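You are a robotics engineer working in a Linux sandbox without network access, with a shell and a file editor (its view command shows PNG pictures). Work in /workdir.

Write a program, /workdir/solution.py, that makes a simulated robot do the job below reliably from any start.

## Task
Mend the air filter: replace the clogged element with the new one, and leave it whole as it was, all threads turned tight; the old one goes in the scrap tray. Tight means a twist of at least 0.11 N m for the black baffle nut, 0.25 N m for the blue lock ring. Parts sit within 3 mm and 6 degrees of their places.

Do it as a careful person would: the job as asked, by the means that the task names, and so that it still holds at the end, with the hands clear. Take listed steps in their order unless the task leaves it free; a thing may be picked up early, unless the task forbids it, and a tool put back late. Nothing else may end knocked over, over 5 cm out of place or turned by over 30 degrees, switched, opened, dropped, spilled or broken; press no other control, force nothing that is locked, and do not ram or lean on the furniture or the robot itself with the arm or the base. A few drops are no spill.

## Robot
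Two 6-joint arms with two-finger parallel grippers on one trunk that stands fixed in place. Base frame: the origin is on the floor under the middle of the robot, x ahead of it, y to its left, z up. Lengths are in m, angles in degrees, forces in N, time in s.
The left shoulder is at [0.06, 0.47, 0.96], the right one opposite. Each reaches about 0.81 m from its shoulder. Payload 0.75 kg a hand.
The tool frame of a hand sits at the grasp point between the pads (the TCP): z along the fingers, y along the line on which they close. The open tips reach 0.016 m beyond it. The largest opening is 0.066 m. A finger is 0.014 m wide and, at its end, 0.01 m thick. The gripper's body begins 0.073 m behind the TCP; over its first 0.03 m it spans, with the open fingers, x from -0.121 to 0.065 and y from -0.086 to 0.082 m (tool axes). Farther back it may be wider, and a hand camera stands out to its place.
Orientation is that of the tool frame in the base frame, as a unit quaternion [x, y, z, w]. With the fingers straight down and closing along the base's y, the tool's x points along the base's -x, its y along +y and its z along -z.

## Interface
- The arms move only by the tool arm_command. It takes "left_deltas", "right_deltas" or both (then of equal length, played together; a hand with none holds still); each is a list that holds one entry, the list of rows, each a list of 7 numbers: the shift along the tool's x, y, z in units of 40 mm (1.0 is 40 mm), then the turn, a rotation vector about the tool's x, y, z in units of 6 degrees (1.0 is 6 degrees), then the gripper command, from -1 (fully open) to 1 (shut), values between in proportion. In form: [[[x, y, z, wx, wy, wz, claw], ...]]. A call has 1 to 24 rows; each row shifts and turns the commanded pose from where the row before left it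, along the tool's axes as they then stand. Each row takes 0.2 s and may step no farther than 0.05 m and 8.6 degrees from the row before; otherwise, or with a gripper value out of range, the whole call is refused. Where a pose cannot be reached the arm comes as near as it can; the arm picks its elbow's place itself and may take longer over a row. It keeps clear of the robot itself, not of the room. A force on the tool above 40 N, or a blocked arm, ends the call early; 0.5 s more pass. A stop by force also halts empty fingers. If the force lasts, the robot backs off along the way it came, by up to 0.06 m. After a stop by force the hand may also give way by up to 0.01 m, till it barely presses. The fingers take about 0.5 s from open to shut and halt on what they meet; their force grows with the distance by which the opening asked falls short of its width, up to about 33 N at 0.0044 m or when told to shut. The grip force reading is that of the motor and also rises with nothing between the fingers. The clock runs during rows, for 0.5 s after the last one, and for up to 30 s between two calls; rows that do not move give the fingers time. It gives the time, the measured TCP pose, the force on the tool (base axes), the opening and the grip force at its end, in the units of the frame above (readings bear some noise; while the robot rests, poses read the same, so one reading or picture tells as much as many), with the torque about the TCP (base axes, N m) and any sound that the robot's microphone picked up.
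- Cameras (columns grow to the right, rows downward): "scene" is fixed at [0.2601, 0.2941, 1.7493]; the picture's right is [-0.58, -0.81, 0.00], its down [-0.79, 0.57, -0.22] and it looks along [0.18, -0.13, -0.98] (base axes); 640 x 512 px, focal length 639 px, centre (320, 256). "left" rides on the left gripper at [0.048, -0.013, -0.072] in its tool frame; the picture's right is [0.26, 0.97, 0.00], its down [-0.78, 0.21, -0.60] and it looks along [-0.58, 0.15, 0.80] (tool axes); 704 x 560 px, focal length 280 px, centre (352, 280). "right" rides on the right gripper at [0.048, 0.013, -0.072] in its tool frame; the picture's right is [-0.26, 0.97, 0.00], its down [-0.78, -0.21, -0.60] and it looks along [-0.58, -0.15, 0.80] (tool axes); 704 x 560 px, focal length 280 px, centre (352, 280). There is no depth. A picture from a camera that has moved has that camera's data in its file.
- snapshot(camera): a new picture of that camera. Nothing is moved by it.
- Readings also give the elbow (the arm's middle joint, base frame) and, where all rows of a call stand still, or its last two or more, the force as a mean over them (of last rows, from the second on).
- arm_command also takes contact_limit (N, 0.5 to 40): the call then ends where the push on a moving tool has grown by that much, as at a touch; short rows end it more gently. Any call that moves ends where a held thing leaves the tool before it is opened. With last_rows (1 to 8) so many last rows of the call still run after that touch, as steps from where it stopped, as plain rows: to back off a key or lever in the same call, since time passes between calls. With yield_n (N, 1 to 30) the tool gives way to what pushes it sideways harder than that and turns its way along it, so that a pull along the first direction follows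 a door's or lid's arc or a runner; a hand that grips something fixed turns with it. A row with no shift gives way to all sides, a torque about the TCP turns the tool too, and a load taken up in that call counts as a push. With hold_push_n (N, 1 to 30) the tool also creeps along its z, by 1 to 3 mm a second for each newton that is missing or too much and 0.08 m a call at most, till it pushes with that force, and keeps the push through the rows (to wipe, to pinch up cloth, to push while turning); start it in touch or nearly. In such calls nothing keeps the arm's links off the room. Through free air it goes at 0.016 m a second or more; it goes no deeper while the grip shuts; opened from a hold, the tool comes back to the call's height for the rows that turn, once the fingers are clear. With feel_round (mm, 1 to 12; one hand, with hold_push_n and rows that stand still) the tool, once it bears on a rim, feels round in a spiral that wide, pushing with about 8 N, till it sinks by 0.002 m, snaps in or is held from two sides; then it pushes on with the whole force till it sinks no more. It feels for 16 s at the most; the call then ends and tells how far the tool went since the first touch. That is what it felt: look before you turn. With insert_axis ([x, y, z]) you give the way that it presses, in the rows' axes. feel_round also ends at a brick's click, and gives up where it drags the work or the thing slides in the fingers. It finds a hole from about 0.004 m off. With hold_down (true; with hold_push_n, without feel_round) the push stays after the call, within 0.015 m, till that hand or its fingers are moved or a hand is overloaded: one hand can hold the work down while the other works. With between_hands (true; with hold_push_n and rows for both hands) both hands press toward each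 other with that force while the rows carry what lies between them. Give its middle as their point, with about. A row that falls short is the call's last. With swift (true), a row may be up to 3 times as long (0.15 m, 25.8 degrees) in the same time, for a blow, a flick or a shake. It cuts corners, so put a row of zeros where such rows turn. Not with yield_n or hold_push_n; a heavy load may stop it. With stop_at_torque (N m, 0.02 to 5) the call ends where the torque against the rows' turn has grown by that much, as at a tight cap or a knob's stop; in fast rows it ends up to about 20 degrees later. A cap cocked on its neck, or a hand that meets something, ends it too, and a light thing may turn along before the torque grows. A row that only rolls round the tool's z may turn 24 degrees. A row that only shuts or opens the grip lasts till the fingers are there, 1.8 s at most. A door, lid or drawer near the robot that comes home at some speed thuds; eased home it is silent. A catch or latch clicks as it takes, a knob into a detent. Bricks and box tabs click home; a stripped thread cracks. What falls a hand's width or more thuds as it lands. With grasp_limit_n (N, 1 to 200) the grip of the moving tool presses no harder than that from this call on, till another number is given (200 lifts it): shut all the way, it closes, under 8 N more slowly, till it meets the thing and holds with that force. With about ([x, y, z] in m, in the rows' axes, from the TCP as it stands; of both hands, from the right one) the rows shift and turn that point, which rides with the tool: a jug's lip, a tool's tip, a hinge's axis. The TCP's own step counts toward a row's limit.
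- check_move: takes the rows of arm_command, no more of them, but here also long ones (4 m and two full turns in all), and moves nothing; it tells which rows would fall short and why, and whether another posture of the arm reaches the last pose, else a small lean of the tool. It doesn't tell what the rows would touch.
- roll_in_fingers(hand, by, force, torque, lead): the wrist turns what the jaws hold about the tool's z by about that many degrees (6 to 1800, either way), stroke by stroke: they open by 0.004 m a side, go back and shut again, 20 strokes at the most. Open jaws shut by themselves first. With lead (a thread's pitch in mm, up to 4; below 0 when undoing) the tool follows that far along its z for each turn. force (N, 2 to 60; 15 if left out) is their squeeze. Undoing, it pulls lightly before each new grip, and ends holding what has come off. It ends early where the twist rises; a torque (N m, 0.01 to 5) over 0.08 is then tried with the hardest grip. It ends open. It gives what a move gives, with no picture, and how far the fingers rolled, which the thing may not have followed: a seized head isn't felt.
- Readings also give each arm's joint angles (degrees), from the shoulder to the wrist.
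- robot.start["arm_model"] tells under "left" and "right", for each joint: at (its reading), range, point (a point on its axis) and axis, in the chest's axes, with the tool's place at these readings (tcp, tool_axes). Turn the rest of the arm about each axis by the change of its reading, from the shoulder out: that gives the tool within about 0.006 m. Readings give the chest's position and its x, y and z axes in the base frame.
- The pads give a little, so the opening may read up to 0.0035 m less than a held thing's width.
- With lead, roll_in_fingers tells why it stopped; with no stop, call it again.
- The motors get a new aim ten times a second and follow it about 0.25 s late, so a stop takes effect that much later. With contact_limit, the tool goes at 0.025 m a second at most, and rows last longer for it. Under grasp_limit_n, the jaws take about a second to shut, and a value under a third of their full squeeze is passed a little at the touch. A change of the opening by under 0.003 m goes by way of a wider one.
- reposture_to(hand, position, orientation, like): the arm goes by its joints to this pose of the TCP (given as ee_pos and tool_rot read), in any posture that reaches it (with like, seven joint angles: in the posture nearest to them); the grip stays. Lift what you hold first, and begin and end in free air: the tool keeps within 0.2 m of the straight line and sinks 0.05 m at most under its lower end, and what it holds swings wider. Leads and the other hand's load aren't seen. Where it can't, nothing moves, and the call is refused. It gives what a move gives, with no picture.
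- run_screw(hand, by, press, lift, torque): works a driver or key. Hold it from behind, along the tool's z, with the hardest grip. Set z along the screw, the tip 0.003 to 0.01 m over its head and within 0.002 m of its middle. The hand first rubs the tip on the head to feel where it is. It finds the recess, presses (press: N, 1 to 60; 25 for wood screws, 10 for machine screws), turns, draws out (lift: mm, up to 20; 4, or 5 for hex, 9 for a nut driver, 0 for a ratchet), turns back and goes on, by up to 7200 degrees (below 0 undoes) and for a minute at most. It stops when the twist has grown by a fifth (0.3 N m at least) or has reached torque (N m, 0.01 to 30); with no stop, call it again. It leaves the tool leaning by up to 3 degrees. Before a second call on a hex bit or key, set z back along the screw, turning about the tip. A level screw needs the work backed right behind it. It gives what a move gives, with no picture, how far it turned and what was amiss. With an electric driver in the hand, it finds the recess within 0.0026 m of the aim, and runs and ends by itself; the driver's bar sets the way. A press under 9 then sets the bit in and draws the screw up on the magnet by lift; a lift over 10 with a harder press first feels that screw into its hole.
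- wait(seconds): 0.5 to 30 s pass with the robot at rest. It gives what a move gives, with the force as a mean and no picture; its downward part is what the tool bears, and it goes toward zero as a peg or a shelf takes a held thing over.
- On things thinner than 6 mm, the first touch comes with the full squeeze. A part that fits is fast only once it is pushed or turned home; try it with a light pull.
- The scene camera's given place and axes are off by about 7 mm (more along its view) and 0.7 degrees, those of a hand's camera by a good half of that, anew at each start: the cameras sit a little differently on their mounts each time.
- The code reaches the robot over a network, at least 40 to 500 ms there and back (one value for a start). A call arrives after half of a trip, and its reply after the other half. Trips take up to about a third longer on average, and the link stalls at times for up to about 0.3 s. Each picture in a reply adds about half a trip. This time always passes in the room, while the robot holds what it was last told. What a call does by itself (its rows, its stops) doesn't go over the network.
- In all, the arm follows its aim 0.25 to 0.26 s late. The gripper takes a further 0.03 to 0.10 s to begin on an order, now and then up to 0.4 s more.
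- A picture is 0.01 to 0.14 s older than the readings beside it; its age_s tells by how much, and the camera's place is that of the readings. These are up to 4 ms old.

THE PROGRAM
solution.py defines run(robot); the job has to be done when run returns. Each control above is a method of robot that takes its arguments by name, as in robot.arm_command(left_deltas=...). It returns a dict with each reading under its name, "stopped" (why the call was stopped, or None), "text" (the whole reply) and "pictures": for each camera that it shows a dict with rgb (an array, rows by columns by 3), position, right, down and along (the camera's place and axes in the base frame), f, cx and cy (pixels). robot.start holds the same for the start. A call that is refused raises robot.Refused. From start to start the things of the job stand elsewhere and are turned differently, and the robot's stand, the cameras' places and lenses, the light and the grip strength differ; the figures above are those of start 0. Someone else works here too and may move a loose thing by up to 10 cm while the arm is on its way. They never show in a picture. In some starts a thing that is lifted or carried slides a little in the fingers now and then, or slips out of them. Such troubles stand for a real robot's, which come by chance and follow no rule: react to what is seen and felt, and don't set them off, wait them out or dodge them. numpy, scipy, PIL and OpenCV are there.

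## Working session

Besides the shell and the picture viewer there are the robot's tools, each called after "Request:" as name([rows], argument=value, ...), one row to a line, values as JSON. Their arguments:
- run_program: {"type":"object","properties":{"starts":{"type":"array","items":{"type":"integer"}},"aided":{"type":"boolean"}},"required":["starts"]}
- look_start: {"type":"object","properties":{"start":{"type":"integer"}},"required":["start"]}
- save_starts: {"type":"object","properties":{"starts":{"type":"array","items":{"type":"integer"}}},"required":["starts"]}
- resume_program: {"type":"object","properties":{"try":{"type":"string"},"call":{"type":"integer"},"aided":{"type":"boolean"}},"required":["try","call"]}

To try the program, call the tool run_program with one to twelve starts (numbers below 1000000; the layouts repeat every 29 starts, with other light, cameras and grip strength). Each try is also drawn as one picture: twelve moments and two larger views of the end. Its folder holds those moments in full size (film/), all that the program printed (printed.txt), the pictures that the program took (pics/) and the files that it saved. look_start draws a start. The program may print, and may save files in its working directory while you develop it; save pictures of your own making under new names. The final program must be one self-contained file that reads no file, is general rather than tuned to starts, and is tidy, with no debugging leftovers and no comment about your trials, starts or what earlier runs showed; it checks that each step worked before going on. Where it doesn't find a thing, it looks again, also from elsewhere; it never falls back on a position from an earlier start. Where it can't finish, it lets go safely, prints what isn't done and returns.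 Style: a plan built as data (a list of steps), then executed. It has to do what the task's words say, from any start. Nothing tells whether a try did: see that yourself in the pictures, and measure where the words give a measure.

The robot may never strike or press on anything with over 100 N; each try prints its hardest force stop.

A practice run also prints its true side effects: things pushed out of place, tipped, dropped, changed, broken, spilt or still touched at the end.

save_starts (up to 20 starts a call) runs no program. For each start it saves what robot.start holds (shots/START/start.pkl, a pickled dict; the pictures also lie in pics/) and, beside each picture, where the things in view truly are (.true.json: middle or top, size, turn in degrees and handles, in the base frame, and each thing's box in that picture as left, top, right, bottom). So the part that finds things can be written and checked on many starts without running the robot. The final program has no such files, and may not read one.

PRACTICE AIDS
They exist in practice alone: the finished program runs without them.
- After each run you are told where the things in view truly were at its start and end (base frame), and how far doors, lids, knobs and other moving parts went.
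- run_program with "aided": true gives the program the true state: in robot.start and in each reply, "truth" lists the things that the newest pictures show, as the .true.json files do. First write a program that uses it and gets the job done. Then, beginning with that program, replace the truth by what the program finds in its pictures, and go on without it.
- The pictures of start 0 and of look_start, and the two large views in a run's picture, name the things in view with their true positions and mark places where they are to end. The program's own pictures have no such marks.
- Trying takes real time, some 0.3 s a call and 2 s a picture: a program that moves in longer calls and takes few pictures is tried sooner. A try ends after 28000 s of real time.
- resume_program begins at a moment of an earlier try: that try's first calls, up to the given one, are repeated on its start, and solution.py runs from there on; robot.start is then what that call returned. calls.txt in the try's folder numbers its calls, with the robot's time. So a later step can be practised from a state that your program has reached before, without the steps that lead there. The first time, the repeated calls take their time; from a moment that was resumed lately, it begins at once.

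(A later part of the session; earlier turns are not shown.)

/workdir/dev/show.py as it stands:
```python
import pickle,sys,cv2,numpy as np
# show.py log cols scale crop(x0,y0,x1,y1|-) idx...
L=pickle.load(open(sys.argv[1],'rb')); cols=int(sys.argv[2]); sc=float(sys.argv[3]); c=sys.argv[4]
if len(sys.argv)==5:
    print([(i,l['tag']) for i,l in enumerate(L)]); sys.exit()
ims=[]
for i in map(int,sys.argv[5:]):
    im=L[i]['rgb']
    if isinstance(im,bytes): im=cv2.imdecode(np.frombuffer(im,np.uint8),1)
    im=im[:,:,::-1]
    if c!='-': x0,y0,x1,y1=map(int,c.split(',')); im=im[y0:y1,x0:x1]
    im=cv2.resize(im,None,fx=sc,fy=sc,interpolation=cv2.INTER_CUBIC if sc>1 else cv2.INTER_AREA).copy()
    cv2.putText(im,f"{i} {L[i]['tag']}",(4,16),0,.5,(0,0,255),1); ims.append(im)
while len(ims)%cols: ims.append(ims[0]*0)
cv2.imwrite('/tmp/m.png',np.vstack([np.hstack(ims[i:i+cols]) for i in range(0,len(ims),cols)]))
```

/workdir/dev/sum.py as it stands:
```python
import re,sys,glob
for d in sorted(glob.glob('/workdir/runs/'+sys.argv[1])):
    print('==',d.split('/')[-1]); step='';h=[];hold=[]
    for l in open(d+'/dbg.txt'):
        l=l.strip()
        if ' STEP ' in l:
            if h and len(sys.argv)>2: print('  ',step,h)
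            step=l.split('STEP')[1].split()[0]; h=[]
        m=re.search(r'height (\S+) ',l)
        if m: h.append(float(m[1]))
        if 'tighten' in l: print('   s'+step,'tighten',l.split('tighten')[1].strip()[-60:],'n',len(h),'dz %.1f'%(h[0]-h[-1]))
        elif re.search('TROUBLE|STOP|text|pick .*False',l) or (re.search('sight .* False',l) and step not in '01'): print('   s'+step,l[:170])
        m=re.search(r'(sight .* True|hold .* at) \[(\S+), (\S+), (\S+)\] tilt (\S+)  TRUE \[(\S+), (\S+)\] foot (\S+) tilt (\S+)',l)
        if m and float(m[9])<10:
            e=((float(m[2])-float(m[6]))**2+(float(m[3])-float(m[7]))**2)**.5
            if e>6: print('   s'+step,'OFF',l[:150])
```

Request:
run_program(starts=[200,201,202,203,204,205,206,207,208,209,210,211], aided=true)

```text
start 200: the program ran to its end; ended at 846 s after 495 calls; force stops 0; side effects: none; picture: runs/026_start200/film.png
truly, at the start (base frame, m): yellow swirl ring middle [0.365, 0.13, 0.796], turned -90.0 degrees; new element middle [0.485, 0.077, 0.755], turned 78.0 degrees; clear filter bowl middle [0.365, 0.13, 0.831], turned -90.0 degrees; black baffle nut middle [0.365, 0.13, 0.836], turned -90.0 degrees; blue lock ring middle [0.365, 0.13, 0.797], turned -90.0 degrees; clogged element middle [0.365, 0.13, 0.814], turned -90.0 degrees; filter scrap top [0.434, 0.325, 0.744], turned -76.0 degrees; scrap tray middle [0.434, 0.325, 0.754], turned -76.0 degrees; leaflet middle [0.674, 0.022, 0.873], turned -101.0 degrees
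truly, at the end (base frame, m): yellow swirl ring middle [0.365, 0.13, 0.796], turned -90.0 degrees; new element middle [0.365, 0.13, 0.814], turned 77.0 degrees; clear filter bowl middle [0.365, 0.13, 0.831], turned -89.0 degrees; black baffle nut middle [0.365, 0.13, 0.836], turned 97.0 degrees; blue lock ring middle [0.365, 0.13, 0.797], turned 91.0 degrees; clogged element middle [0.434, 0.323, 0.759], turned -60.0 degrees; filter scrap top [0.434, 0.325, 0.744], turned -76.0 degrees; green abrasive flap middle [0.331, -0.444, 0.766], turned 0.0 degrees; blue abrasive flap middle [0.395, -0.444, 0.766], turned 0.0 degrees; blue abrasive flap middle [0.331, -0.49, 0.766], turned 0.0 degrees; red abrasive flap middle [0.395, -0.49, 0.766], turned 0.0 degrees; red abrasive flap middle [0.459, -0.444, 0.766], turned 0.0 degrees; red abrasive flap middle [0.331, -0.536, 0.766], turned 0.0 degrees; green abrasive flap middle [0.395, -0.536, 0.766], turned 0.0 degrees; blue abrasive flap middle [0.459, -0.49, 0.766], turned 0.0 degrees; cream flap holder middle [0.395, -0.49, 0.747], turned -90.0 degrees
The filter is mended and the clogged element is in the scrap tray.

start 201: the program ran to its end; ended at 915 s after 466 calls; force stops 0; side effects: none; picture: runs/026_start201/film.png
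truly, at the start (base frame, m): yellow swirl ring middle [0.465, 0.08, 0.796], turned -90.0 degrees; new element middle [0.542, -0.234, 0.755], turned -125.0 degrees; clear filter bowl middle [0.465, 0.08, 0.831], turned -90.0 degrees; black baffle nut middle [0.465, 0.08, 0.836], turned -90.0 degrees; blue lock ring middle [0.465, 0.08, 0.797], turned -90.0 degrees; clogged element middle [0.465, 0.08, 0.814], turned -90.0 degrees; filter scrap top [0.433, 0.295, 0.744], turned -120.0 degrees; scrap tray middle [0.433, 0.295, 0.754], turned -120.0 degrees; leaflet middle [0.714, 0.085, 0.873], turned -109.0 degrees
truly, at the end (base frame, m): yellow swirl ring middle [0.465, 0.08, 0.796], turned -90.0 degrees; new element middle [0.465, 0.079, 0.814], turned -127.0 degrees; clear filter bowl middle [0.466, 0.08, 0.831], turned -91.0 degrees; black baffle nut middle [0.465, 0.08, 0.836], turned 1.0 degrees; blue lock ring middle [0.465, 0.08, 0.797], turned 94.0 degrees; clogged element middle [0.433, 0.294, 0.759], turned -75.0 degrees; filter scrap top [0.433, 0.295, 0.744], turned -120.0 degrees; green abrasive flap middle [0.431, -0.494, 0.766], turned 0.0 degrees; blue abrasive flap middle [0.431, -0.54, 0.766], turned 0.0 degrees; blue abrasive flap middle [0.495, -0.494, 0.766], turned 0.0 degrees; scrap tray middle [0.433, 0.295, 0.754], turned -120.0 degrees; red abrasive flap middle [0.431, -0.586, 0.766], turned 0.0 degrees; red abrasive flap middle [0.495, -0.54, 0.766], turned 0.0 degrees; cream flap holder middle [0.495, -0.54, 0.747], turned -90.0 degrees; red abrasive flap middle [0.559, -0.494, 0.766], turned 0.0 degrees; green abrasive flap middle [0.495, -0.586, 0.766], turned 0.0 degrees
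The filter is mended and the clogged element is in the scrap tray.

start 202: the program ran to its end; ended at 876 s after 456 calls; force stops 0; side effects: none; picture: runs/026_start202/film.png
truly, at the start (base frame, m): yellow swirl ring middle [0.465, 0.13, 0.796], turned -90.0 degrees; new element middle [0.349, 0.058, 0.755], turned -68.0 degrees; clear filter bowl middle [0.465, 0.13, 0.831], turned -90.0 degrees; black baffle nut middle [0.465, 0.13, 0.836], turned -90.0 degrees; blue lock ring middle [0.465, 0.13, 0.797], turned -90.0 degrees; clogged element middle [0.465, 0.13, 0.814], turned -90.0 degrees; filter scrap top [0.395, 0.355, 0.744], turned -76.0 degrees; scrap tray middle [0.395, 0.355, 0.754], turned -76.0 degrees
truly, at the end (base frame, m): yellow swirl ring middle [0.465, 0.13, 0.796], turned -90.0 degrees; new element middle [0.465, 0.13, 0.814], turned -78.0 degrees; clear filter bowl middle [0.466, 0.13, 0.831], turned -90.0 degrees; black baffle nut middle [0.465, 0.13, 0.836], turned 41.0 degrees; blue lock ring middle [0.465, 0.13, 0.797], turned 142.0 degrees; clogged element middle [0.396, 0.357, 0.759], turned -60.0 degrees; filter scrap top [0.395, 0.355, 0.744], turned -76.0 degrees; green abrasive flap middle [0.431, -0.444, 0.766], turned 0.0 degrees; blue abrasive flap middle [0.431, -0.49, 0.766], turned 0.0 degrees; scrap tray middle [0.395, 0.355, 0.754], turned -76.0 degrees; blue abrasive flap middle [0.495, -0.444, 0.766], turned 0.0 degrees; red abrasive flap middle [0.431, -0.536, 0.766], turned 0.0 degrees; red abrasive flap middle [0.495, -0.49, 0.766], turned 0.0 degrees; green abrasive flap middle [0.495, -0.536, 0.766], turned 0.0 degrees; cream flap holder middle [0.495, -0.49, 0.747],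 turned -90.0 degrees; red abrasive flap middle [0.559, -0.444, 0.766], turned 0.0 degrees
The filter is mended and the clogged element is in the scrap tray.

start 203: the program ran to its end; ended at 818 s after 484 calls; force stops 0; side effects: none; picture: runs/026_start203/film.png
truly, at the start (base frame, m): yellow swirl ring middle [0.515, 0.13, 0.796], turned -90.0 degrees; new element middle [0.45, -0.128, 0.755], turned -66.0 degrees; clear filter bowl middle [0.515, 0.13, 0.831], turned -90.0 degrees; black baffle nut middle [0.515, 0.13, 0.836], turned -90.0 degrees; blue lock ring middle [0.515, 0.13, 0.797], turned -90.0 degrees; clogged element middle [0.515, 0.13, 0.814], turned -90.0 degrees; filter scrap top [0.526, 0.359, 0.744], turned -104.0 degrees; scrap tray middle [0.526, 0.359, 0.754], turned -104.0 degrees
truly, at the end (base frame, m): yellow swirl ring middle [0.515, 0.13, 0.796], turned -90.0 degrees; new element middle [0.515, 0.13, 0.814], turned -65.0 degrees; clear filter bowl middle [0.514, 0.13, 0.831], turned -145.0 degrees; black baffle nut middle [0.515, 0.13, 0.836], turned 12.0 degrees; blue lock ring middle [0.515, 0.13, 0.797], turned 77.0 degrees; clogged element middle [0.525, 0.358, 0.759], turned -45.0 degrees; filter scrap top [0.527, 0.359, 0.744], turned -104.0 degrees; green abrasive flap middle [0.481, -0.444, 0.766], turned 0.0 degrees; blue abrasive flap middle [0.481, -0.49, 0.766], turned 0.0 degrees; red abrasive flap middle [0.481, -0.536, 0.766], turned 0.0 degrees; blue abrasive flap middle [0.545, -0.444, 0.766], turned 0.0 degrees; scrap tray middle [0.527, 0.359, 0.754], turned -104.0 degrees; red abrasive flap middle [0.545, -0.49, 0.766], turned 0.0 degrees; cream flap holder middle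 [0.545, -0.49, 0.747], turned -90.0 degrees; red abrasive flap middle [0.609, -0.444, 0.766], turned 0.0 degrees; blue abrasive flap middle [0.609, -0.49, 0.766], turned 0.0 degrees
Trying to set the bowl and its ring aside: the bowl slipped out of the fingers.
The filter is mended and the clogged element is in the scrap tray.

start 204: the program ran to its end; ended at 1063 s after 472 calls; force stops 0; side effects: none; picture: runs/026_start204/film.png
truly, at the start (base frame, m): yellow swirl ring middle [0.415, 0.08, 0.796], turned -90.0 degrees; new element middle [0.521, -0.148, 0.755], turned -175.0 degrees; clear filter bowl middle [0.415, 0.08, 0.831], turned -90.0 degrees; black baffle nut middle [0.415, 0.08, 0.836], turned -90.0 degrees; blue lock ring middle [0.415, 0.08, 0.797], turned -90.0 degrees; clogged element middle [0.415, 0.08, 0.814], turned -90.0 degrees; filter scrap top [0.378, 0.295, 0.744], turned -73.0 degrees; scrap tray middle [0.378, 0.295, 0.754], turned -73.0 degrees; leaflet middle [0.659, 0.03, 0.873], turned -89.0 degrees
truly, at the end (base frame, m): yellow swirl ring middle [0.415, 0.08, 0.796], turned -90.0 degrees; new element middle [0.415, 0.08, 0.814], turned -164.0 degrees; clear filter bowl middle [0.415, 0.08, 0.831], turned -90.0 degrees; black baffle nut middle [0.415, 0.08, 0.836], turned 47.0 degrees; blue lock ring middle [0.415, 0.08, 0.797], turned 131.0 degrees; clogged element middle [0.379, 0.295, 0.759], turned -60.0 degrees; filter scrap top [0.378, 0.295, 0.744], turned -73.0 degrees; green abrasive flap middle [0.381, -0.494, 0.766], turned 0.0 degrees; blue abrasive flap middle [0.445, -0.494, 0.766], turned 0.0 degrees; blue abrasive flap middle [0.381, -0.54, 0.766], turned 0.0 degrees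; scrap tray middle [0.378, 0.295, 0.754], turned -73.0 degrees; red abrasive flap middle [0.445, -0.54, 0.766], turned 0.0 degrees; red abrasive flap middle [0.381, -0.586, 0.766], turned 0.0 degrees; red abrasive flap middle [0.509, -0.494, 0.766], turned 0.0 degrees; cream flap holder middle [0.445, -0.54, 0.747], turned -90.0 degrees; green abrasive flap middle [0.445, -0.586, 0.766], turned 0.0 degrees
The filter is mended and the clogged element is in the scrap tray.

start 205: the program ran to its end; ended at 860 s after 467 calls; force stops 0; side effects: none; picture: runs/026_start205/film.png
truly, at the start (base frame, m): yellow swirl ring middle [0.465, 0.08, 0.796], turned -90.0 degrees; new element middle [0.349, 0.185, 0.755], turned -29.0 degrees; clear filter bowl middle [0.465, 0.08, 0.831], turned -90.0 degrees; black baffle nut middle [0.465, 0.08, 0.836], turned -90.0 degrees; blue lock ring middle [0.465, 0.08, 0.797], turned -90.0 degrees; clogged element middle [0.465, 0.08, 0.814], turned -90.0 degrees; filter scrap top [0.407, 0.304, 0.744], turned -105.0 degrees; scrap tray middle [0.407, 0.304, 0.754], turned -105.0 degrees
truly, at the end (base frame, m): yellow swirl ring middle [0.465, 0.08, 0.796], turned -90.0 degrees; new element middle [0.465, 0.08, 0.814], turned -29.0 degrees; clear filter bowl middle [0.465, 0.08, 0.831], turned -90.0 degrees; black baffle nut middle [0.465, 0.08, 0.836], turned 17.0 degrees; blue lock ring middle [0.465, 0.08, 0.797], turned -136.0 degrees; clogged element middle [0.409, 0.301, 0.759], turned -75.0 degrees; filter scrap top [0.407, 0.304, 0.744], turned -105.0 degrees; green abrasive flap middle [0.431, -0.494, 0.766], turned 0.0 degrees; scrap tray middle [0.407, 0.304, 0.754], turned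 -105.0 degrees; blue abrasive flap middle [0.431, -0.54, 0.766], turned 0.0 degrees; blue abrasive flap middle [0.495, -0.494, 0.766], turned 0.0 degrees; red abrasive flap middle [0.431, -0.586, 0.766], turned 0.0 degrees; red abrasive flap middle [0.495, -0.54, 0.766], turned 0.0 degrees; cream flap holder middle [0.495, -0.54, 0.747], turned -90.0 degrees; red abrasive flap middle [0.559, -0.494, 0.766], turned 0.0 degrees; green abrasive flap middle [0.495, -0.586, 0.766], turned 0.0 degrees
The filter is mended and the clogged element is in the scrap tray.

start 206: the program ran to its end; ended at 817 s after 450 calls; force stops 0; side effects: none; picture: runs/026_start206/film.png
truly, at the start (base frame, m): yellow swirl ring middle [0.465, 0.13, 0.796], turned -90.0 degrees; new element middle [0.353, -0.074, 0.755], turned -121.0 degrees; clear filter bowl middle [0.465, 0.13, 0.831], turned -90.0 degrees; black baffle nut middle [0.465, 0.13, 0.836], turned -90.0 degrees; blue lock ring middle [0.465, 0.13, 0.797], turned -90.0 degrees; clogged element middle [0.465, 0.13, 0.814], turned -90.0 degrees; filter scrap top [0.371, 0.384, 0.744], turned -84.0 degrees; scrap tray middle [0.371, 0.384, 0.754], turned -84.0 degrees
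truly, at the end (base frame, m): yellow swirl ring middle [0.465, 0.13, 0.796], turned -90.0 degrees; new element middle [0.465, 0.13, 0.814], turned -121.0 degrees; clear filter bowl middle [0.465, 0.13, 0.831], turned -90.0 degrees; black baffle nut middle [0.465, 0.13, 0.836], turned 39.0 degrees; blue lock ring middle [0.465, 0.13, 0.797], turned 66.0 degrees; clogged element middle [0.369, 0.384, 0.759], turned -60.0 degrees; filter scrap top [0.371, 0.384, 0.744], turned -84.0 degrees; green abrasive flap middle [0.431, -0.444, 0.766], turned 0.0 degrees; scrap tray middle [0.371, 0.384, 0.754], turned -84.0 degrees; blue abrasive flap middle [0.431, -0.49, 0.766], turned 0.0 degrees; blue abrasive flap middle [0.495, -0.444, 0.766], turned 0.0 degrees; red abrasive flap middle [0.431, -0.536, 0.766], turned 0.0 degrees; red abrasive flap middle [0.495, -0.49, 0.766], turned 0.0 degrees; green abrasive flap middle [0.495, -0.536, 0.766], turned 0.0 degrees; cream flap holder middle [0.495, -0.49, 0.747], turned -90.0 degrees; red abrasive flap middle [0.559, -0.444, 0.766], turned 0.0 degrees
The filter is mended and the clogged element is in the scrap tray.

start 207: the program ran to its end; ended at 766 s after 456 calls; force stops 0; side effects: none; picture: runs/026_start207/film.png
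truly, at the start (base frame, m): yellow swirl ring middle [0.415, 0.08, 0.796], turned -90.0 degrees; new element middle [0.466, -0.185, 0.755], turned -86.0 degrees; clear filter bowl middle [0.415, 0.08, 0.831], turned -90.0 degrees; black baffle nut middle [0.415, 0.08, 0.836], turned -90.0 degrees; blue lock ring middle [0.415, 0.08, 0.797], turned -90.0 degrees; clogged element middle [0.415, 0.08, 0.814], turned -90.0 degrees; filter scrap top [0.531, 0.337, 0.744], turned -91.0 degrees
truly, at the end (base frame, m): yellow swirl ring middle [0.415, 0.08, 0.796], turned -90.0 degrees; new element middle [0.415, 0.08, 0.814], turned -86.0 degrees; clear filter bowl middle [0.415, 0.08, 0.831], turned -90.0 degrees; black baffle nut middle [0.415, 0.08, 0.836], turned -24.0 degrees; blue lock ring middle [0.415, 0.08, 0.797], turned 65.0 degrees; clogged element middle [0.533, 0.335, 0.759], turned -60.0 degrees; filter scrap top [0.531, 0.337, 0.744], turned -91.0 degrees; green abrasive flap middle [0.381, -0.494, 0.766], turned 0.0 degrees; blue abrasive flap middle [0.445, -0.494, 0.766], turned 0.0 degrees; blue abrasive flap middle [0.381, -0.54, 0.766], turned 0.0 degrees; red abrasive flap middle [0.445, -0.54, 0.766], turned 0.0 degrees; red abrasive flap middle [0.509, -0.494, 0.766], turned 0.0 degrees; red abrasive flap middle [0.381, -0.586, 0.766], turned 0.0 degrees; cream flap holder middle [0.445, -0.54, 0.747], turned -90.0 degrees; green abrasive flap middle [0.445, -0.586, 0.766], turned 0.0 degrees; blue abrasive flap middle [0.509, -0.54, 0.766], turned 0.0 degrees
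The filter is mended and the clogged element is in the scrap tray.

start 208: the program ran to its end; ended at 790 s after 437 calls; force stops 0; side effects: none; picture: runs/026_start208/film.png
truly, at the start (base frame, m): yellow swirl ring middle [0.415, 0.08, 0.796], turned -90.0 degrees; new element middle [0.309, -0.058, 0.755], turned 123.0 degrees; clear filter bowl middle [0.415, 0.08, 0.831], turned -90.0 degrees; black baffle nut middle [0.415, 0.08, 0.836], turned -90.0 degrees; blue lock ring middle [0.415, 0.08, 0.797], turned -90.0 degrees; clogged element middle [0.415, 0.08, 0.814], turned -90.0 degrees; filter scrap top [0.378, 0.232, 0.744], turned -83.0 degrees; scrap tray middle [0.378, 0.232, 0.754], turned -83.0 degrees; leaflet middle [0.65, -0.002, 0.873], turned -80.0 degrees
truly, at the end (base frame, m): yellow swirl ring middle [0.415, 0.08, 0.796], turned -90.0 degrees; new element middle [0.415, 0.08, 0.814], turned 124.0 degrees; clear filter bowl middle [0.416, 0.08, 0.831], turned -93.0 degrees; black baffle nut middle [0.415, 0.08, 0.836], turned 27.0 degrees; blue lock ring middle [0.415, 0.08, 0.797], turned 146.0 degrees; clogged element middle [0.38, 0.231, 0.759], turned -75.0 degrees; filter scrap top [0.379, 0.231, 0.744], turned -83.0 degrees; green abrasive flap middle [0.381, -0.494, 0.766], turned 0.0 degrees; blue abrasive flap middle [0.445, -0.494, 0.766], turned 0.0 degrees; blue abrasive flap middle [0.381, -0.54, 0.766], turned 0.0 degrees; red abrasive flap middle [0.445, -0.54, 0.766], turned 0.0 degrees; red abrasive flap middle [0.381, -0.586, 0.766], turned 0.0 degrees; red abrasive flap middle [0.509, -0.494, 0.766], turned 0.0 degrees; cream flap holder middle [0.445, -0.54, 0.747], turned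 -90.0 degrees; green abrasive flap middle [0.445, -0.586, 0.766], turned 0.0 degrees; blue abrasive flap middle [0.509, -0.54, 0.766], turned 0.0 degrees
The filter is mended and the clogged element is in the scrap tray.

start 209: the program ran to its end; ended at 819 s after 467 calls; force stops 0; side effects: none; picture: runs/026_start209/film.png
truly, at the start (base frame, m): yellow swirl ring middle [0.415, 0.08, 0.796], turned -90.0 degrees; new element middle [0.332, -0.055, 0.755], turned 161.0 degrees; clear filter bowl middle [0.415, 0.08, 0.831], turned -90.0 degrees; black baffle nut middle [0.415, 0.08, 0.836], turned -90.0 degrees; blue lock ring middle [0.415, 0.08, 0.797], turned -90.0 degrees; clogged element middle [0.415, 0.08, 0.814], turned -90.0 degrees; filter scrap top [0.466, 0.288, 0.744], turned -84.0 degrees; scrap tray middle [0.466, 0.288, 0.754], turned -84.0 degrees
truly, at the end (base frame, m): yellow swirl ring middle [0.415, 0.08, 0.796], turned -90.0 degrees; new element middle [0.415, 0.08, 0.814], turned 163.0 degrees; clear filter bowl middle [0.415, 0.08, 0.831], turned -90.0 degrees; black baffle nut middle [0.415, 0.08, 0.836], turned 39.0 degrees; blue lock ring middle [0.415, 0.08, 0.797], turned 129.0 degrees; clogged element middle [0.465, 0.289, 0.759], turned -75.0 degrees; filter scrap top [0.466, 0.288, 0.744], turned -84.0 degrees; green abrasive flap middle [0.381, -0.494, 0.766], turned 0.0 degrees; blue abrasive flap middle [0.445, -0.494, 0.766], turned 0.0 degrees; blue abrasive flap middle [0.381, -0.54, 0.766], turned 0.0 degrees; red abrasive flap middle [0.445, -0.54, 0.766], turned 0.0 degrees; red abrasive flap middle [0.509, -0.494, 0.766], turned 0.0 degrees; red abrasive flap middle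 [0.381, -0.586, 0.766], turned 0.0 degrees; scrap tray middle [0.466, 0.288, 0.754], turned -84.0 degrees; cream flap holder middle [0.445, -0.54, 0.747], turned -90.0 degrees; green abrasive flap middle [0.445, -0.586, 0.766], turned 0.0 degrees
Trying to put the new element on the filter: the left hand cannot reach [-0.08 -0.14  0.03].
The filter is mended and the clogged element is in the scrap tray.

start 210: the program ran to its end; ended at 821 s after 495 calls; force stops 0; side effects: none; picture: runs/026_start210/film.png
truly, at the start (base frame, m): yellow swirl ring middle [0.365, 0.13, 0.796], turned -90.0 degrees; new element middle [0.416, -0.126, 0.755], turned 41.0 degrees; clear filter bowl middle [0.365, 0.13, 0.831], turned -90.0 degrees; black baffle nut middle [0.365, 0.13, 0.836], turned -90.0 degrees; blue lock ring middle [0.365, 0.13, 0.797], turned -90.0 degrees; clogged element middle [0.365, 0.13, 0.814], turned -90.0 degrees; filter scrap top [0.379, 0.403, 0.744], turned -88.0 degrees; scrap tray middle [0.379, 0.403, 0.754], turned -88.0 degrees
truly, at the end (base frame, m): yellow swirl ring middle [0.365, 0.13, 0.796], turned -90.0 degrees; new element middle [0.365, 0.13, 0.814], turned 38.0 degrees; clear filter bowl middle [0.365, 0.13, 0.831], turned -97.0 degrees; black baffle nut middle [0.365, 0.13, 0.836], turned 86.0 degrees; blue lock ring middle [0.365, 0.13, 0.797], turned 140.0 degrees; clogged element middle [0.383, 0.402, 0.759], turned -60.0 degrees; filter scrap top [0.379, 0.403, 0.744], turned -88.0 degrees; green abrasive flap middle [0.331, -0.444, 0.766], turned 0.0 degrees; blue abrasive flap middle [0.395, -0.444, 0.766], turned 0.0 degrees; blue abrasive flap middle [0.331, -0.49, 0.766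], turned 0.0 degrees; red abrasive flap middle [0.395, -0.49, 0.766], turned 0.0 degrees; scrap tray middle [0.379, 0.403, 0.754], turned -88.0 degrees; red abrasive flap middle [0.459, -0.444, 0.766], turned 0.0 degrees; red abrasive flap middle [0.331, -0.536, 0.766], turned 0.0 degrees; green abrasive flap middle [0.395, -0.536, 0.766], turned 0.0 degrees; blue abrasive flap middle [0.459, -0.49, 0.766], turned 0.0 degrees
The filter is mended and the clogged element is in the scrap tray.

start 211: the program ran to its end; ended at 960 s after 484 calls; force stops 0; side effects: none; picture: runs/026_start211/film.png
truly, at the start (base frame, m): yellow swirl ring middle [0.415, 0.08, 0.796], turned -90.0 degrees; new element middle [0.354, -0.076, 0.755], turned -37.0 degrees; clear filter bowl middle [0.415, 0.08, 0.831], turned -90.0 degrees; black baffle nut middle [0.415, 0.08, 0.836], turned -90.0 degrees; blue lock ring middle [0.415, 0.08, 0.797], turned -90.0 degrees; clogged element middle [0.415, 0.08, 0.814], turned -90.0 degrees; filter scrap top [0.331, 0.371, 0.744], turned -89.0 degrees; scrap tray middle [0.331, 0.371, 0.754], turned -89.0 degrees; leaflet middle [0.631, 0.037, 0.873], turned -72.0 degrees
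truly, at the end (base frame, m): yellow swirl ring middle [0.415, 0.08, 0.796], turned -90.0 degrees; new element middle [0.415, 0.08, 0.814], turned -56.0 degrees; clear filter bowl middle [0.415, 0.079, 0.831], turned -91.0 degrees; black baffle nut middle [0.415, 0.08, 0.836], turned 14.0 degrees; blue lock ring middle [0.415, 0.08, 0.797], turned 140.0 degrees; clogged element middle [0.332, 0.369, 0.759], turned -30.0 degrees; green abrasive flap middle [0.381, -0.494, 0.766], turned 0.0 degrees; scrap tray middle [0.331, 0.371, 0.754], turned -89.0 degrees; blue abrasive flap middle [0.445, -0.494, 0.766], turned 0.0 degrees; blue abrasive flap middle [0.381, -0.54, 0.766], turned 0.0 degrees; red abrasive flap middle [0.445, -0.54, 0.766], turned 0.0 degrees; red abrasive flap middle [0.509, -0.494, 0.766], turned 0.0 degrees; red abrasive flap middle [0.381, -0.586, 0.766], turned 0.0 degrees; cream flap holder middle [0.445, -0.54, 0.747], turned -90.0 degrees; green abrasive flap middle [0.445, -0.586, 0.766], turned 0.0 degrees; blue abrasive flap middle [0.509, -0.54, 0.766], turned 0.0 degrees
The filter is mended and the clogged element is in the scrap tray.
```

```bash
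cd /workdir; python3 dev/sum.py '026*' | cut -c1-170; grep -B8 -A12 "cannot reach" runs/026_start209/dbg.txt | cut -c1-170;  grep -B6 -A8 "slipped" runs/026_start203/dbg.txt | cut -c1-170
```

```text
== 026_start200
   s8 480/284  pick baffle nut left False [-76.6, 127.1, 23.5] yaw -30 lean 0
   s9 tighten True [0.14, 0.18, 0.25] n 10 dz 6.4
   s11 tighten True [0.09, 0.16, 0.25, 0.4, 0.37, 0.51] n 5 dz 4.4
== 026_start201
   s0 OFF 48/18   #5 sight new element True [79.0, -323.3, -3.3] tilt 1.2  TRUE [77.0, -314.0] foot 0 tilt 0 yaw -125.0
   s9 tighten True [0.27] n 10 dz 6.5
   s11 tighten True [0.12, 0.19, 0.31, 0.32, 0.56] n 5 dz 5.1
== 026_start202
   s9 tighten True [0.17, 0.21, 0.2, 0.23, 0.21, 0.29] n 9 dz 6.8
   s11 tighten True [0.43, 0.55] n 5 dz 5.0
== 026_start203
   s3 146/79   STOP l [0.7, -0.8, 149.1] lean 0.6 q6 -22.0 lag [-0.1, 1.2, -0.5, 0.0, 0.2, -0.0] op 0.0 8.2 Tz -0.02 stopped in row 12 (left hand): the held thing left th
   s3 146/79 TROUBLE in move the bowl slipped out of the fingers
   s9 tighten True [0.21, 0.24] n 9 dz 6.4
   s11 tighten True [0.44, 0.41, 0.28, 0.34, 0.51] n 5 dz 5.1
== 026_start204
   s7 502/219  pick new element right False [103.3, -225.0, 32.6] yaw 180 lean 0
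   s9 tighten True [0.12, 0.1, 0.09, 0.17, 0.13, 0.21, 0.21, 0.27] n 9 dz 6.1
   s11 tighten True [0.31, 0.33, 0.48, 0.56] n 4 dz 4.5
== 026_start205
   s0 OFF 21/7   #1 sight new element True [-115.0, 95.0, 9.4] tilt 1.0  TRUE [-116.0, 105.0] foot 0 tilt 0 yaw -29.0
   s9 tighten True [0.13, 0.19, 0.14, 0.16, 0.14, 0.16, 0.2, 0.26] n 9 dz 6.3
   s11 tighten True [0.21, 0.34, 0.35, 0.52] n 5 dz 4.3
== 026_start206
   s9 tighten True [0.22, 0.28] n 9 dz 6.3
   s11 tighten True [0.35, 0.46, 0.51] n 5 dz 4.6
== 026_start207
   s8 457/268  pick baffle nut left False [-74.7, 128.0, 22.8] yaw -30 lean 0
   s9 tighten True [0.22, 0.26] n 9 dz 6.2
   s11 tighten True [0.44, 0.52] n 5 dz 4.8
== 026_start208
   s9 tighten True [0.17, 0.23, 0.23, 0.27] n 9 dz 6.2
   s11 tighten True [0.11, 0.25, 0.32, 0.33, 0.4, 0.57] n 5 dz 4.2
== 026_start209
   s7 368/205 TROUBLE in move the left hand cannot reach [-0.08 -0.14  0.03]
   s9 tighten True [0.17, 0.18, 0.21, 0.25] n 9 dz 6.5
   s11 tighten True [0.26, 0.34, 0.46, 0.53] n 4 dz 4.6
== 026_start210
   s9 tighten True [0.07, 0.14, 0.15, 0.16, 0.19, 0.21, 0.25] n 9 dz 6.5
   s11 tighten True [0.15, 0.18, 0.21, 0.28, 0.4, 0.48, 0.55] n 5 dz 4.8
== 026_start211
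   s8 561/281   #66 sight baffle nut False [35.8, 209.7, 3.9] tilt 0.3  TRUE [84.0, 184.0] foot 0 tilt 0 yaw -108.0
   s8 570/284   #67 sight baffle nut False [35.8, 209.7, 3.9] tilt 0.3  TRUE [84.0, 184.0] foot 0 tilt 0 yaw -108.0
   s8 576/286   #68 sight baffle nut False [35.8, 209.7, 3.9] tilt 0.3  TRUE [84.0, 184.0] foot 0 tilt 0 yaw -108.0
   s8 581/288  pick baffle nut left False [36.3, 209.5, 23.1] yaw -105 lean 0
   s9 tighten True [0.17, 0.1, 0.09, 0.14, 0.17, 0.22, 0.24] n 9 dz 6.2
   s11 tighten True [0.18, 0.22, 0.35, 0.37, 0.48, 0.63] n 5 dz 4.7
344/189   #45 hold [-0.5, 0.2, 27.5] 0.3 s 0.98 at [51.9, 208.3, 127.6] tilt 0.5  TRUE [52.0, 208.0] foot 128 tilt 1 yaw -75.0
348/191   #46 hold [-0.5, 0.2, 27.4] 0.5 s 0.96 at [49.4, 209.7, 24.3] tilt 0.3  TRUE [49.0, 210.0] foot 23 tilt 1 yaw -75.0
351/192   press aim [50.3, 210.3, 31.4] l [50.3, 209.4, 32.3] lean 0.7 q6 -3.8 lag [0.1, 0.4, 0.2, -0.1, -0.5, -0.1] op 23.6 19.4 Tz -0.01 
359/198   #47 tray True [0.05 0.21 0.  ]
359/199   #48 sight clogged element True [52.0, 208.9, -2.0] tilt 1.7  TRUE [50.0, 209.0] foot 4 tilt 0 yaw -75.0
359/199 STEP 7 put the new element on the filter real 486
364/202   #49 sight new element True [-83.2, -134.9, 3.0] tilt 0.5  TRUE [-83.0, -135.0] foot 0 tilt 0 yaw 161.0
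368/205   #50 sight new element True [-82.8, -135.0, 2.0] tilt 0.3  TRUE [-83.0, -135.0] foot 0 tilt 0 yaw 161.0
368/205 TROUBLE in move the left hand cannot reach [-0.08 -0.14  0.03]
375/210  recovered
375/210 STEP 7 put the new element on the filter real 501
385/214   #51 sight new element True [-83.2, -133.7, 6.6] tilt 0.5  TRUE [-83.0, -135.0] foot 0 tilt 0 yaw 161.0
389/217   #52 sight new element True [-82.0, -133.6, 2.4] tilt 0.1  TRUE [-83.0, -135.0] foot 0 tilt 0 yaw 161.0
396/222   #53 sight new element True [-81.8, -133.2, 1.1] tilt 0.3  TRUE [-83.0, -135.0] foot 0 tilt 0 yaw 161.0
399/224    shut r [-82.0, -132.8, 29.1] lean 0.1 q6 -25.8 lag [-0.1, -0.1, 0.1, 0.1, -0.2, 0.1] op 23.5 17.5 Tz -0.01 
402/226   #54 hold [-0.4, -0.2, 30.0] -0.1 s 1.00 at [-81.4, -132.5, 29.4] tilt 0.1  TRUE [-84.0, -134.0] foot 30 tilt 0 yaw 162.0
402/226  pick new element right True [-82.8, -134.9, 30.0] yaw 30 lean 0
402/226   place cost -18.2 [-84.0, -92.0, 0.0] tilt 0.0 yaw 15 lean 0
408/229   #55 hold [-0.2, -0.2, 29.3] 0.0 s 0.87 at [-85.1, -91.0, 126.7] tilt 0.1  TRUE [-88.0, -92.0] foot 127 tilt 0 yaw 147.0
411/231   #56 hold [-0.1, -0.0, 28.9] 0.3 s 0.89 at [-83.8, -92.5, 22.6] tilt 0.3  TRUE [-84.0, -94.0] foot 22 tilt 0 yaw 147.0
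414/232   press aim [-84.0, -91.9, 28.9] r [-83.4, -90.6, 30.8] lean 0.1 q6 -43.2 lag [-0.0, 0.3, 0.3, 0.1, -0.4, -0.1] op 23.5 16.8 Tz -0.02 
118/62 STEP 3 set the bowl and its ring aside real 176
127/66   #15 sight bowl True [-0.1, 0.0, 54.8] tilt 1.0  TRUE [0.0, 0.0] foot 54 tilt 0 yaw -37.0
129/69   #16 sight bowl True [-0.1, -0.0, 55.2] tilt 1.4  TRUE [0.0, 0.0] foot 54 tilt 0 yaw -37.0
135/73   #17 sight bowl True [0.1, -0.4, 54.6] tilt 1.5  TRUE [0.0, 0.0] foot 54 tilt 0 yaw -37.0
144/78    shut l [-0.2, -0.4, 104.6] lean 0.2 q6 -21.8 lag [0.0, -0.0, 0.0, -0.0, 0.1, -0.1] op 36.4 19.4 Tz 0.01 
146/79   STOP l [0.7, -0.8, 149.1] lean 0.6 q6 -22.0 lag [-0.1, 1.2, -0.5, 0.0, 0.2, -0.0] op 0.0 8.2 Tz -0.02 stopped in row 12 (left hand): the held thing left the tool
146/79 TROUBLE in move the bowl slipped out of the fingers
152/85   #18 sight bowl True [-0.4, 0.2, 55.4] tilt 0.8  TRUE [0.0, 0.0] foot 54 tilt 0 yaw -36.0
152/85  recovered
152/85 STEP 3 set the bowl and its ring aside real 212
154/88   #19 sight bowl True [-0.4, 0.2, 56.2] tilt 0.9  TRUE [0.0, 0.0] foot 54 tilt 0 yaw -36.0
157/91   #20 sight bowl True [-0.4, 0.2, 55.5] tilt 0.9  TRUE [0.0, 0.0] foot 54 tilt 0 yaw -36.0
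161/94   #21 sight bowl True [-0.2, -0.2, 54.6] tilt 0.9  TRUE [0.0, 0.0] foot 54 tilt 0 yaw -36.0
163/95    shut l [-0.9, 1.0, 105.5] lean 0.1 q6 -21.9 lag [-0.0, -0.0, 0.0, 0.1, -0.0, 0.0] op 36.0 19.2 Tz 0.02 
167/97   #22 hold [-2.9, 1.0, 55.8] -0.4 s 0.85 at [1.3, -0.8, 108.1] tilt 0.7  TRUE [2.0, -1.0] foot 107 tilt 0 yaw -36.0
```

```bash
cd /workdir; grep -il crack runs/*/dbg.txt runs/*/printed.txt 2>/dev/null | head; grep -A9 "#66 sight" runs/026_start211/dbg.txt | cut -c1-150; python3 dev/show.py runs/026_start211/log.pkl 2 1 - 66 67 68 69
```

```text
runs/008_start19/printed.txt
runs/009_start15/printed.txt
561/281   #66 sight baffle nut False [35.8, 209.7, 3.9] tilt 0.3  TRUE [84.0, 184.0] foot 0 tilt 0 yaw -108.0
570/284   #67 jump [1.2, -1.8, -0.5]
570/284   #67 sight baffle nut False [35.8, 209.7, 3.9] tilt 0.3  TRUE [84.0, 184.0] foot 0 tilt 0 yaw -108.0
576/286   #68 sight baffle nut False [35.8, 209.7, 3.9] tilt 0.3  TRUE [84.0, 184.0] foot 0 tilt 0 yaw -108.0
581/288   #69 sight baffle nut True [89.0, 182.1, -1.6] tilt 0.2  TRUE [84.0, 184.0] foot 0 tilt 0 yaw -108.0
581/288  pick baffle nut left False [36.3, 209.5, 23.1] yaw -105 lean 0
588/291   #70 sight baffle nut True [84.5, 183.3, 3.3] tilt 0.4  TRUE [84.0, 184.0] foot 0 tilt 0 yaw -108.0
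594/294   #71 sight baffle nut True [84.5, 184.4, 1.0] tilt 0.7  TRUE [84.0, 184.0] foot 0 tilt 0 yaw -108.0
606/302   #72 sight baffle nut True [84.6, 184.5, 0.9] tilt 0.6  TRUE [84.0, 184.0] foot 0 tilt 0 yaw -108.0
611/304    shut l [84.5, 184.1, 21.5] lean 0.2 q6 129.7 lag [-0.0, 0.0, -0.1, -0.2, 0.1, -0.0] op 21.2 17.5 Tz -0.03 
```

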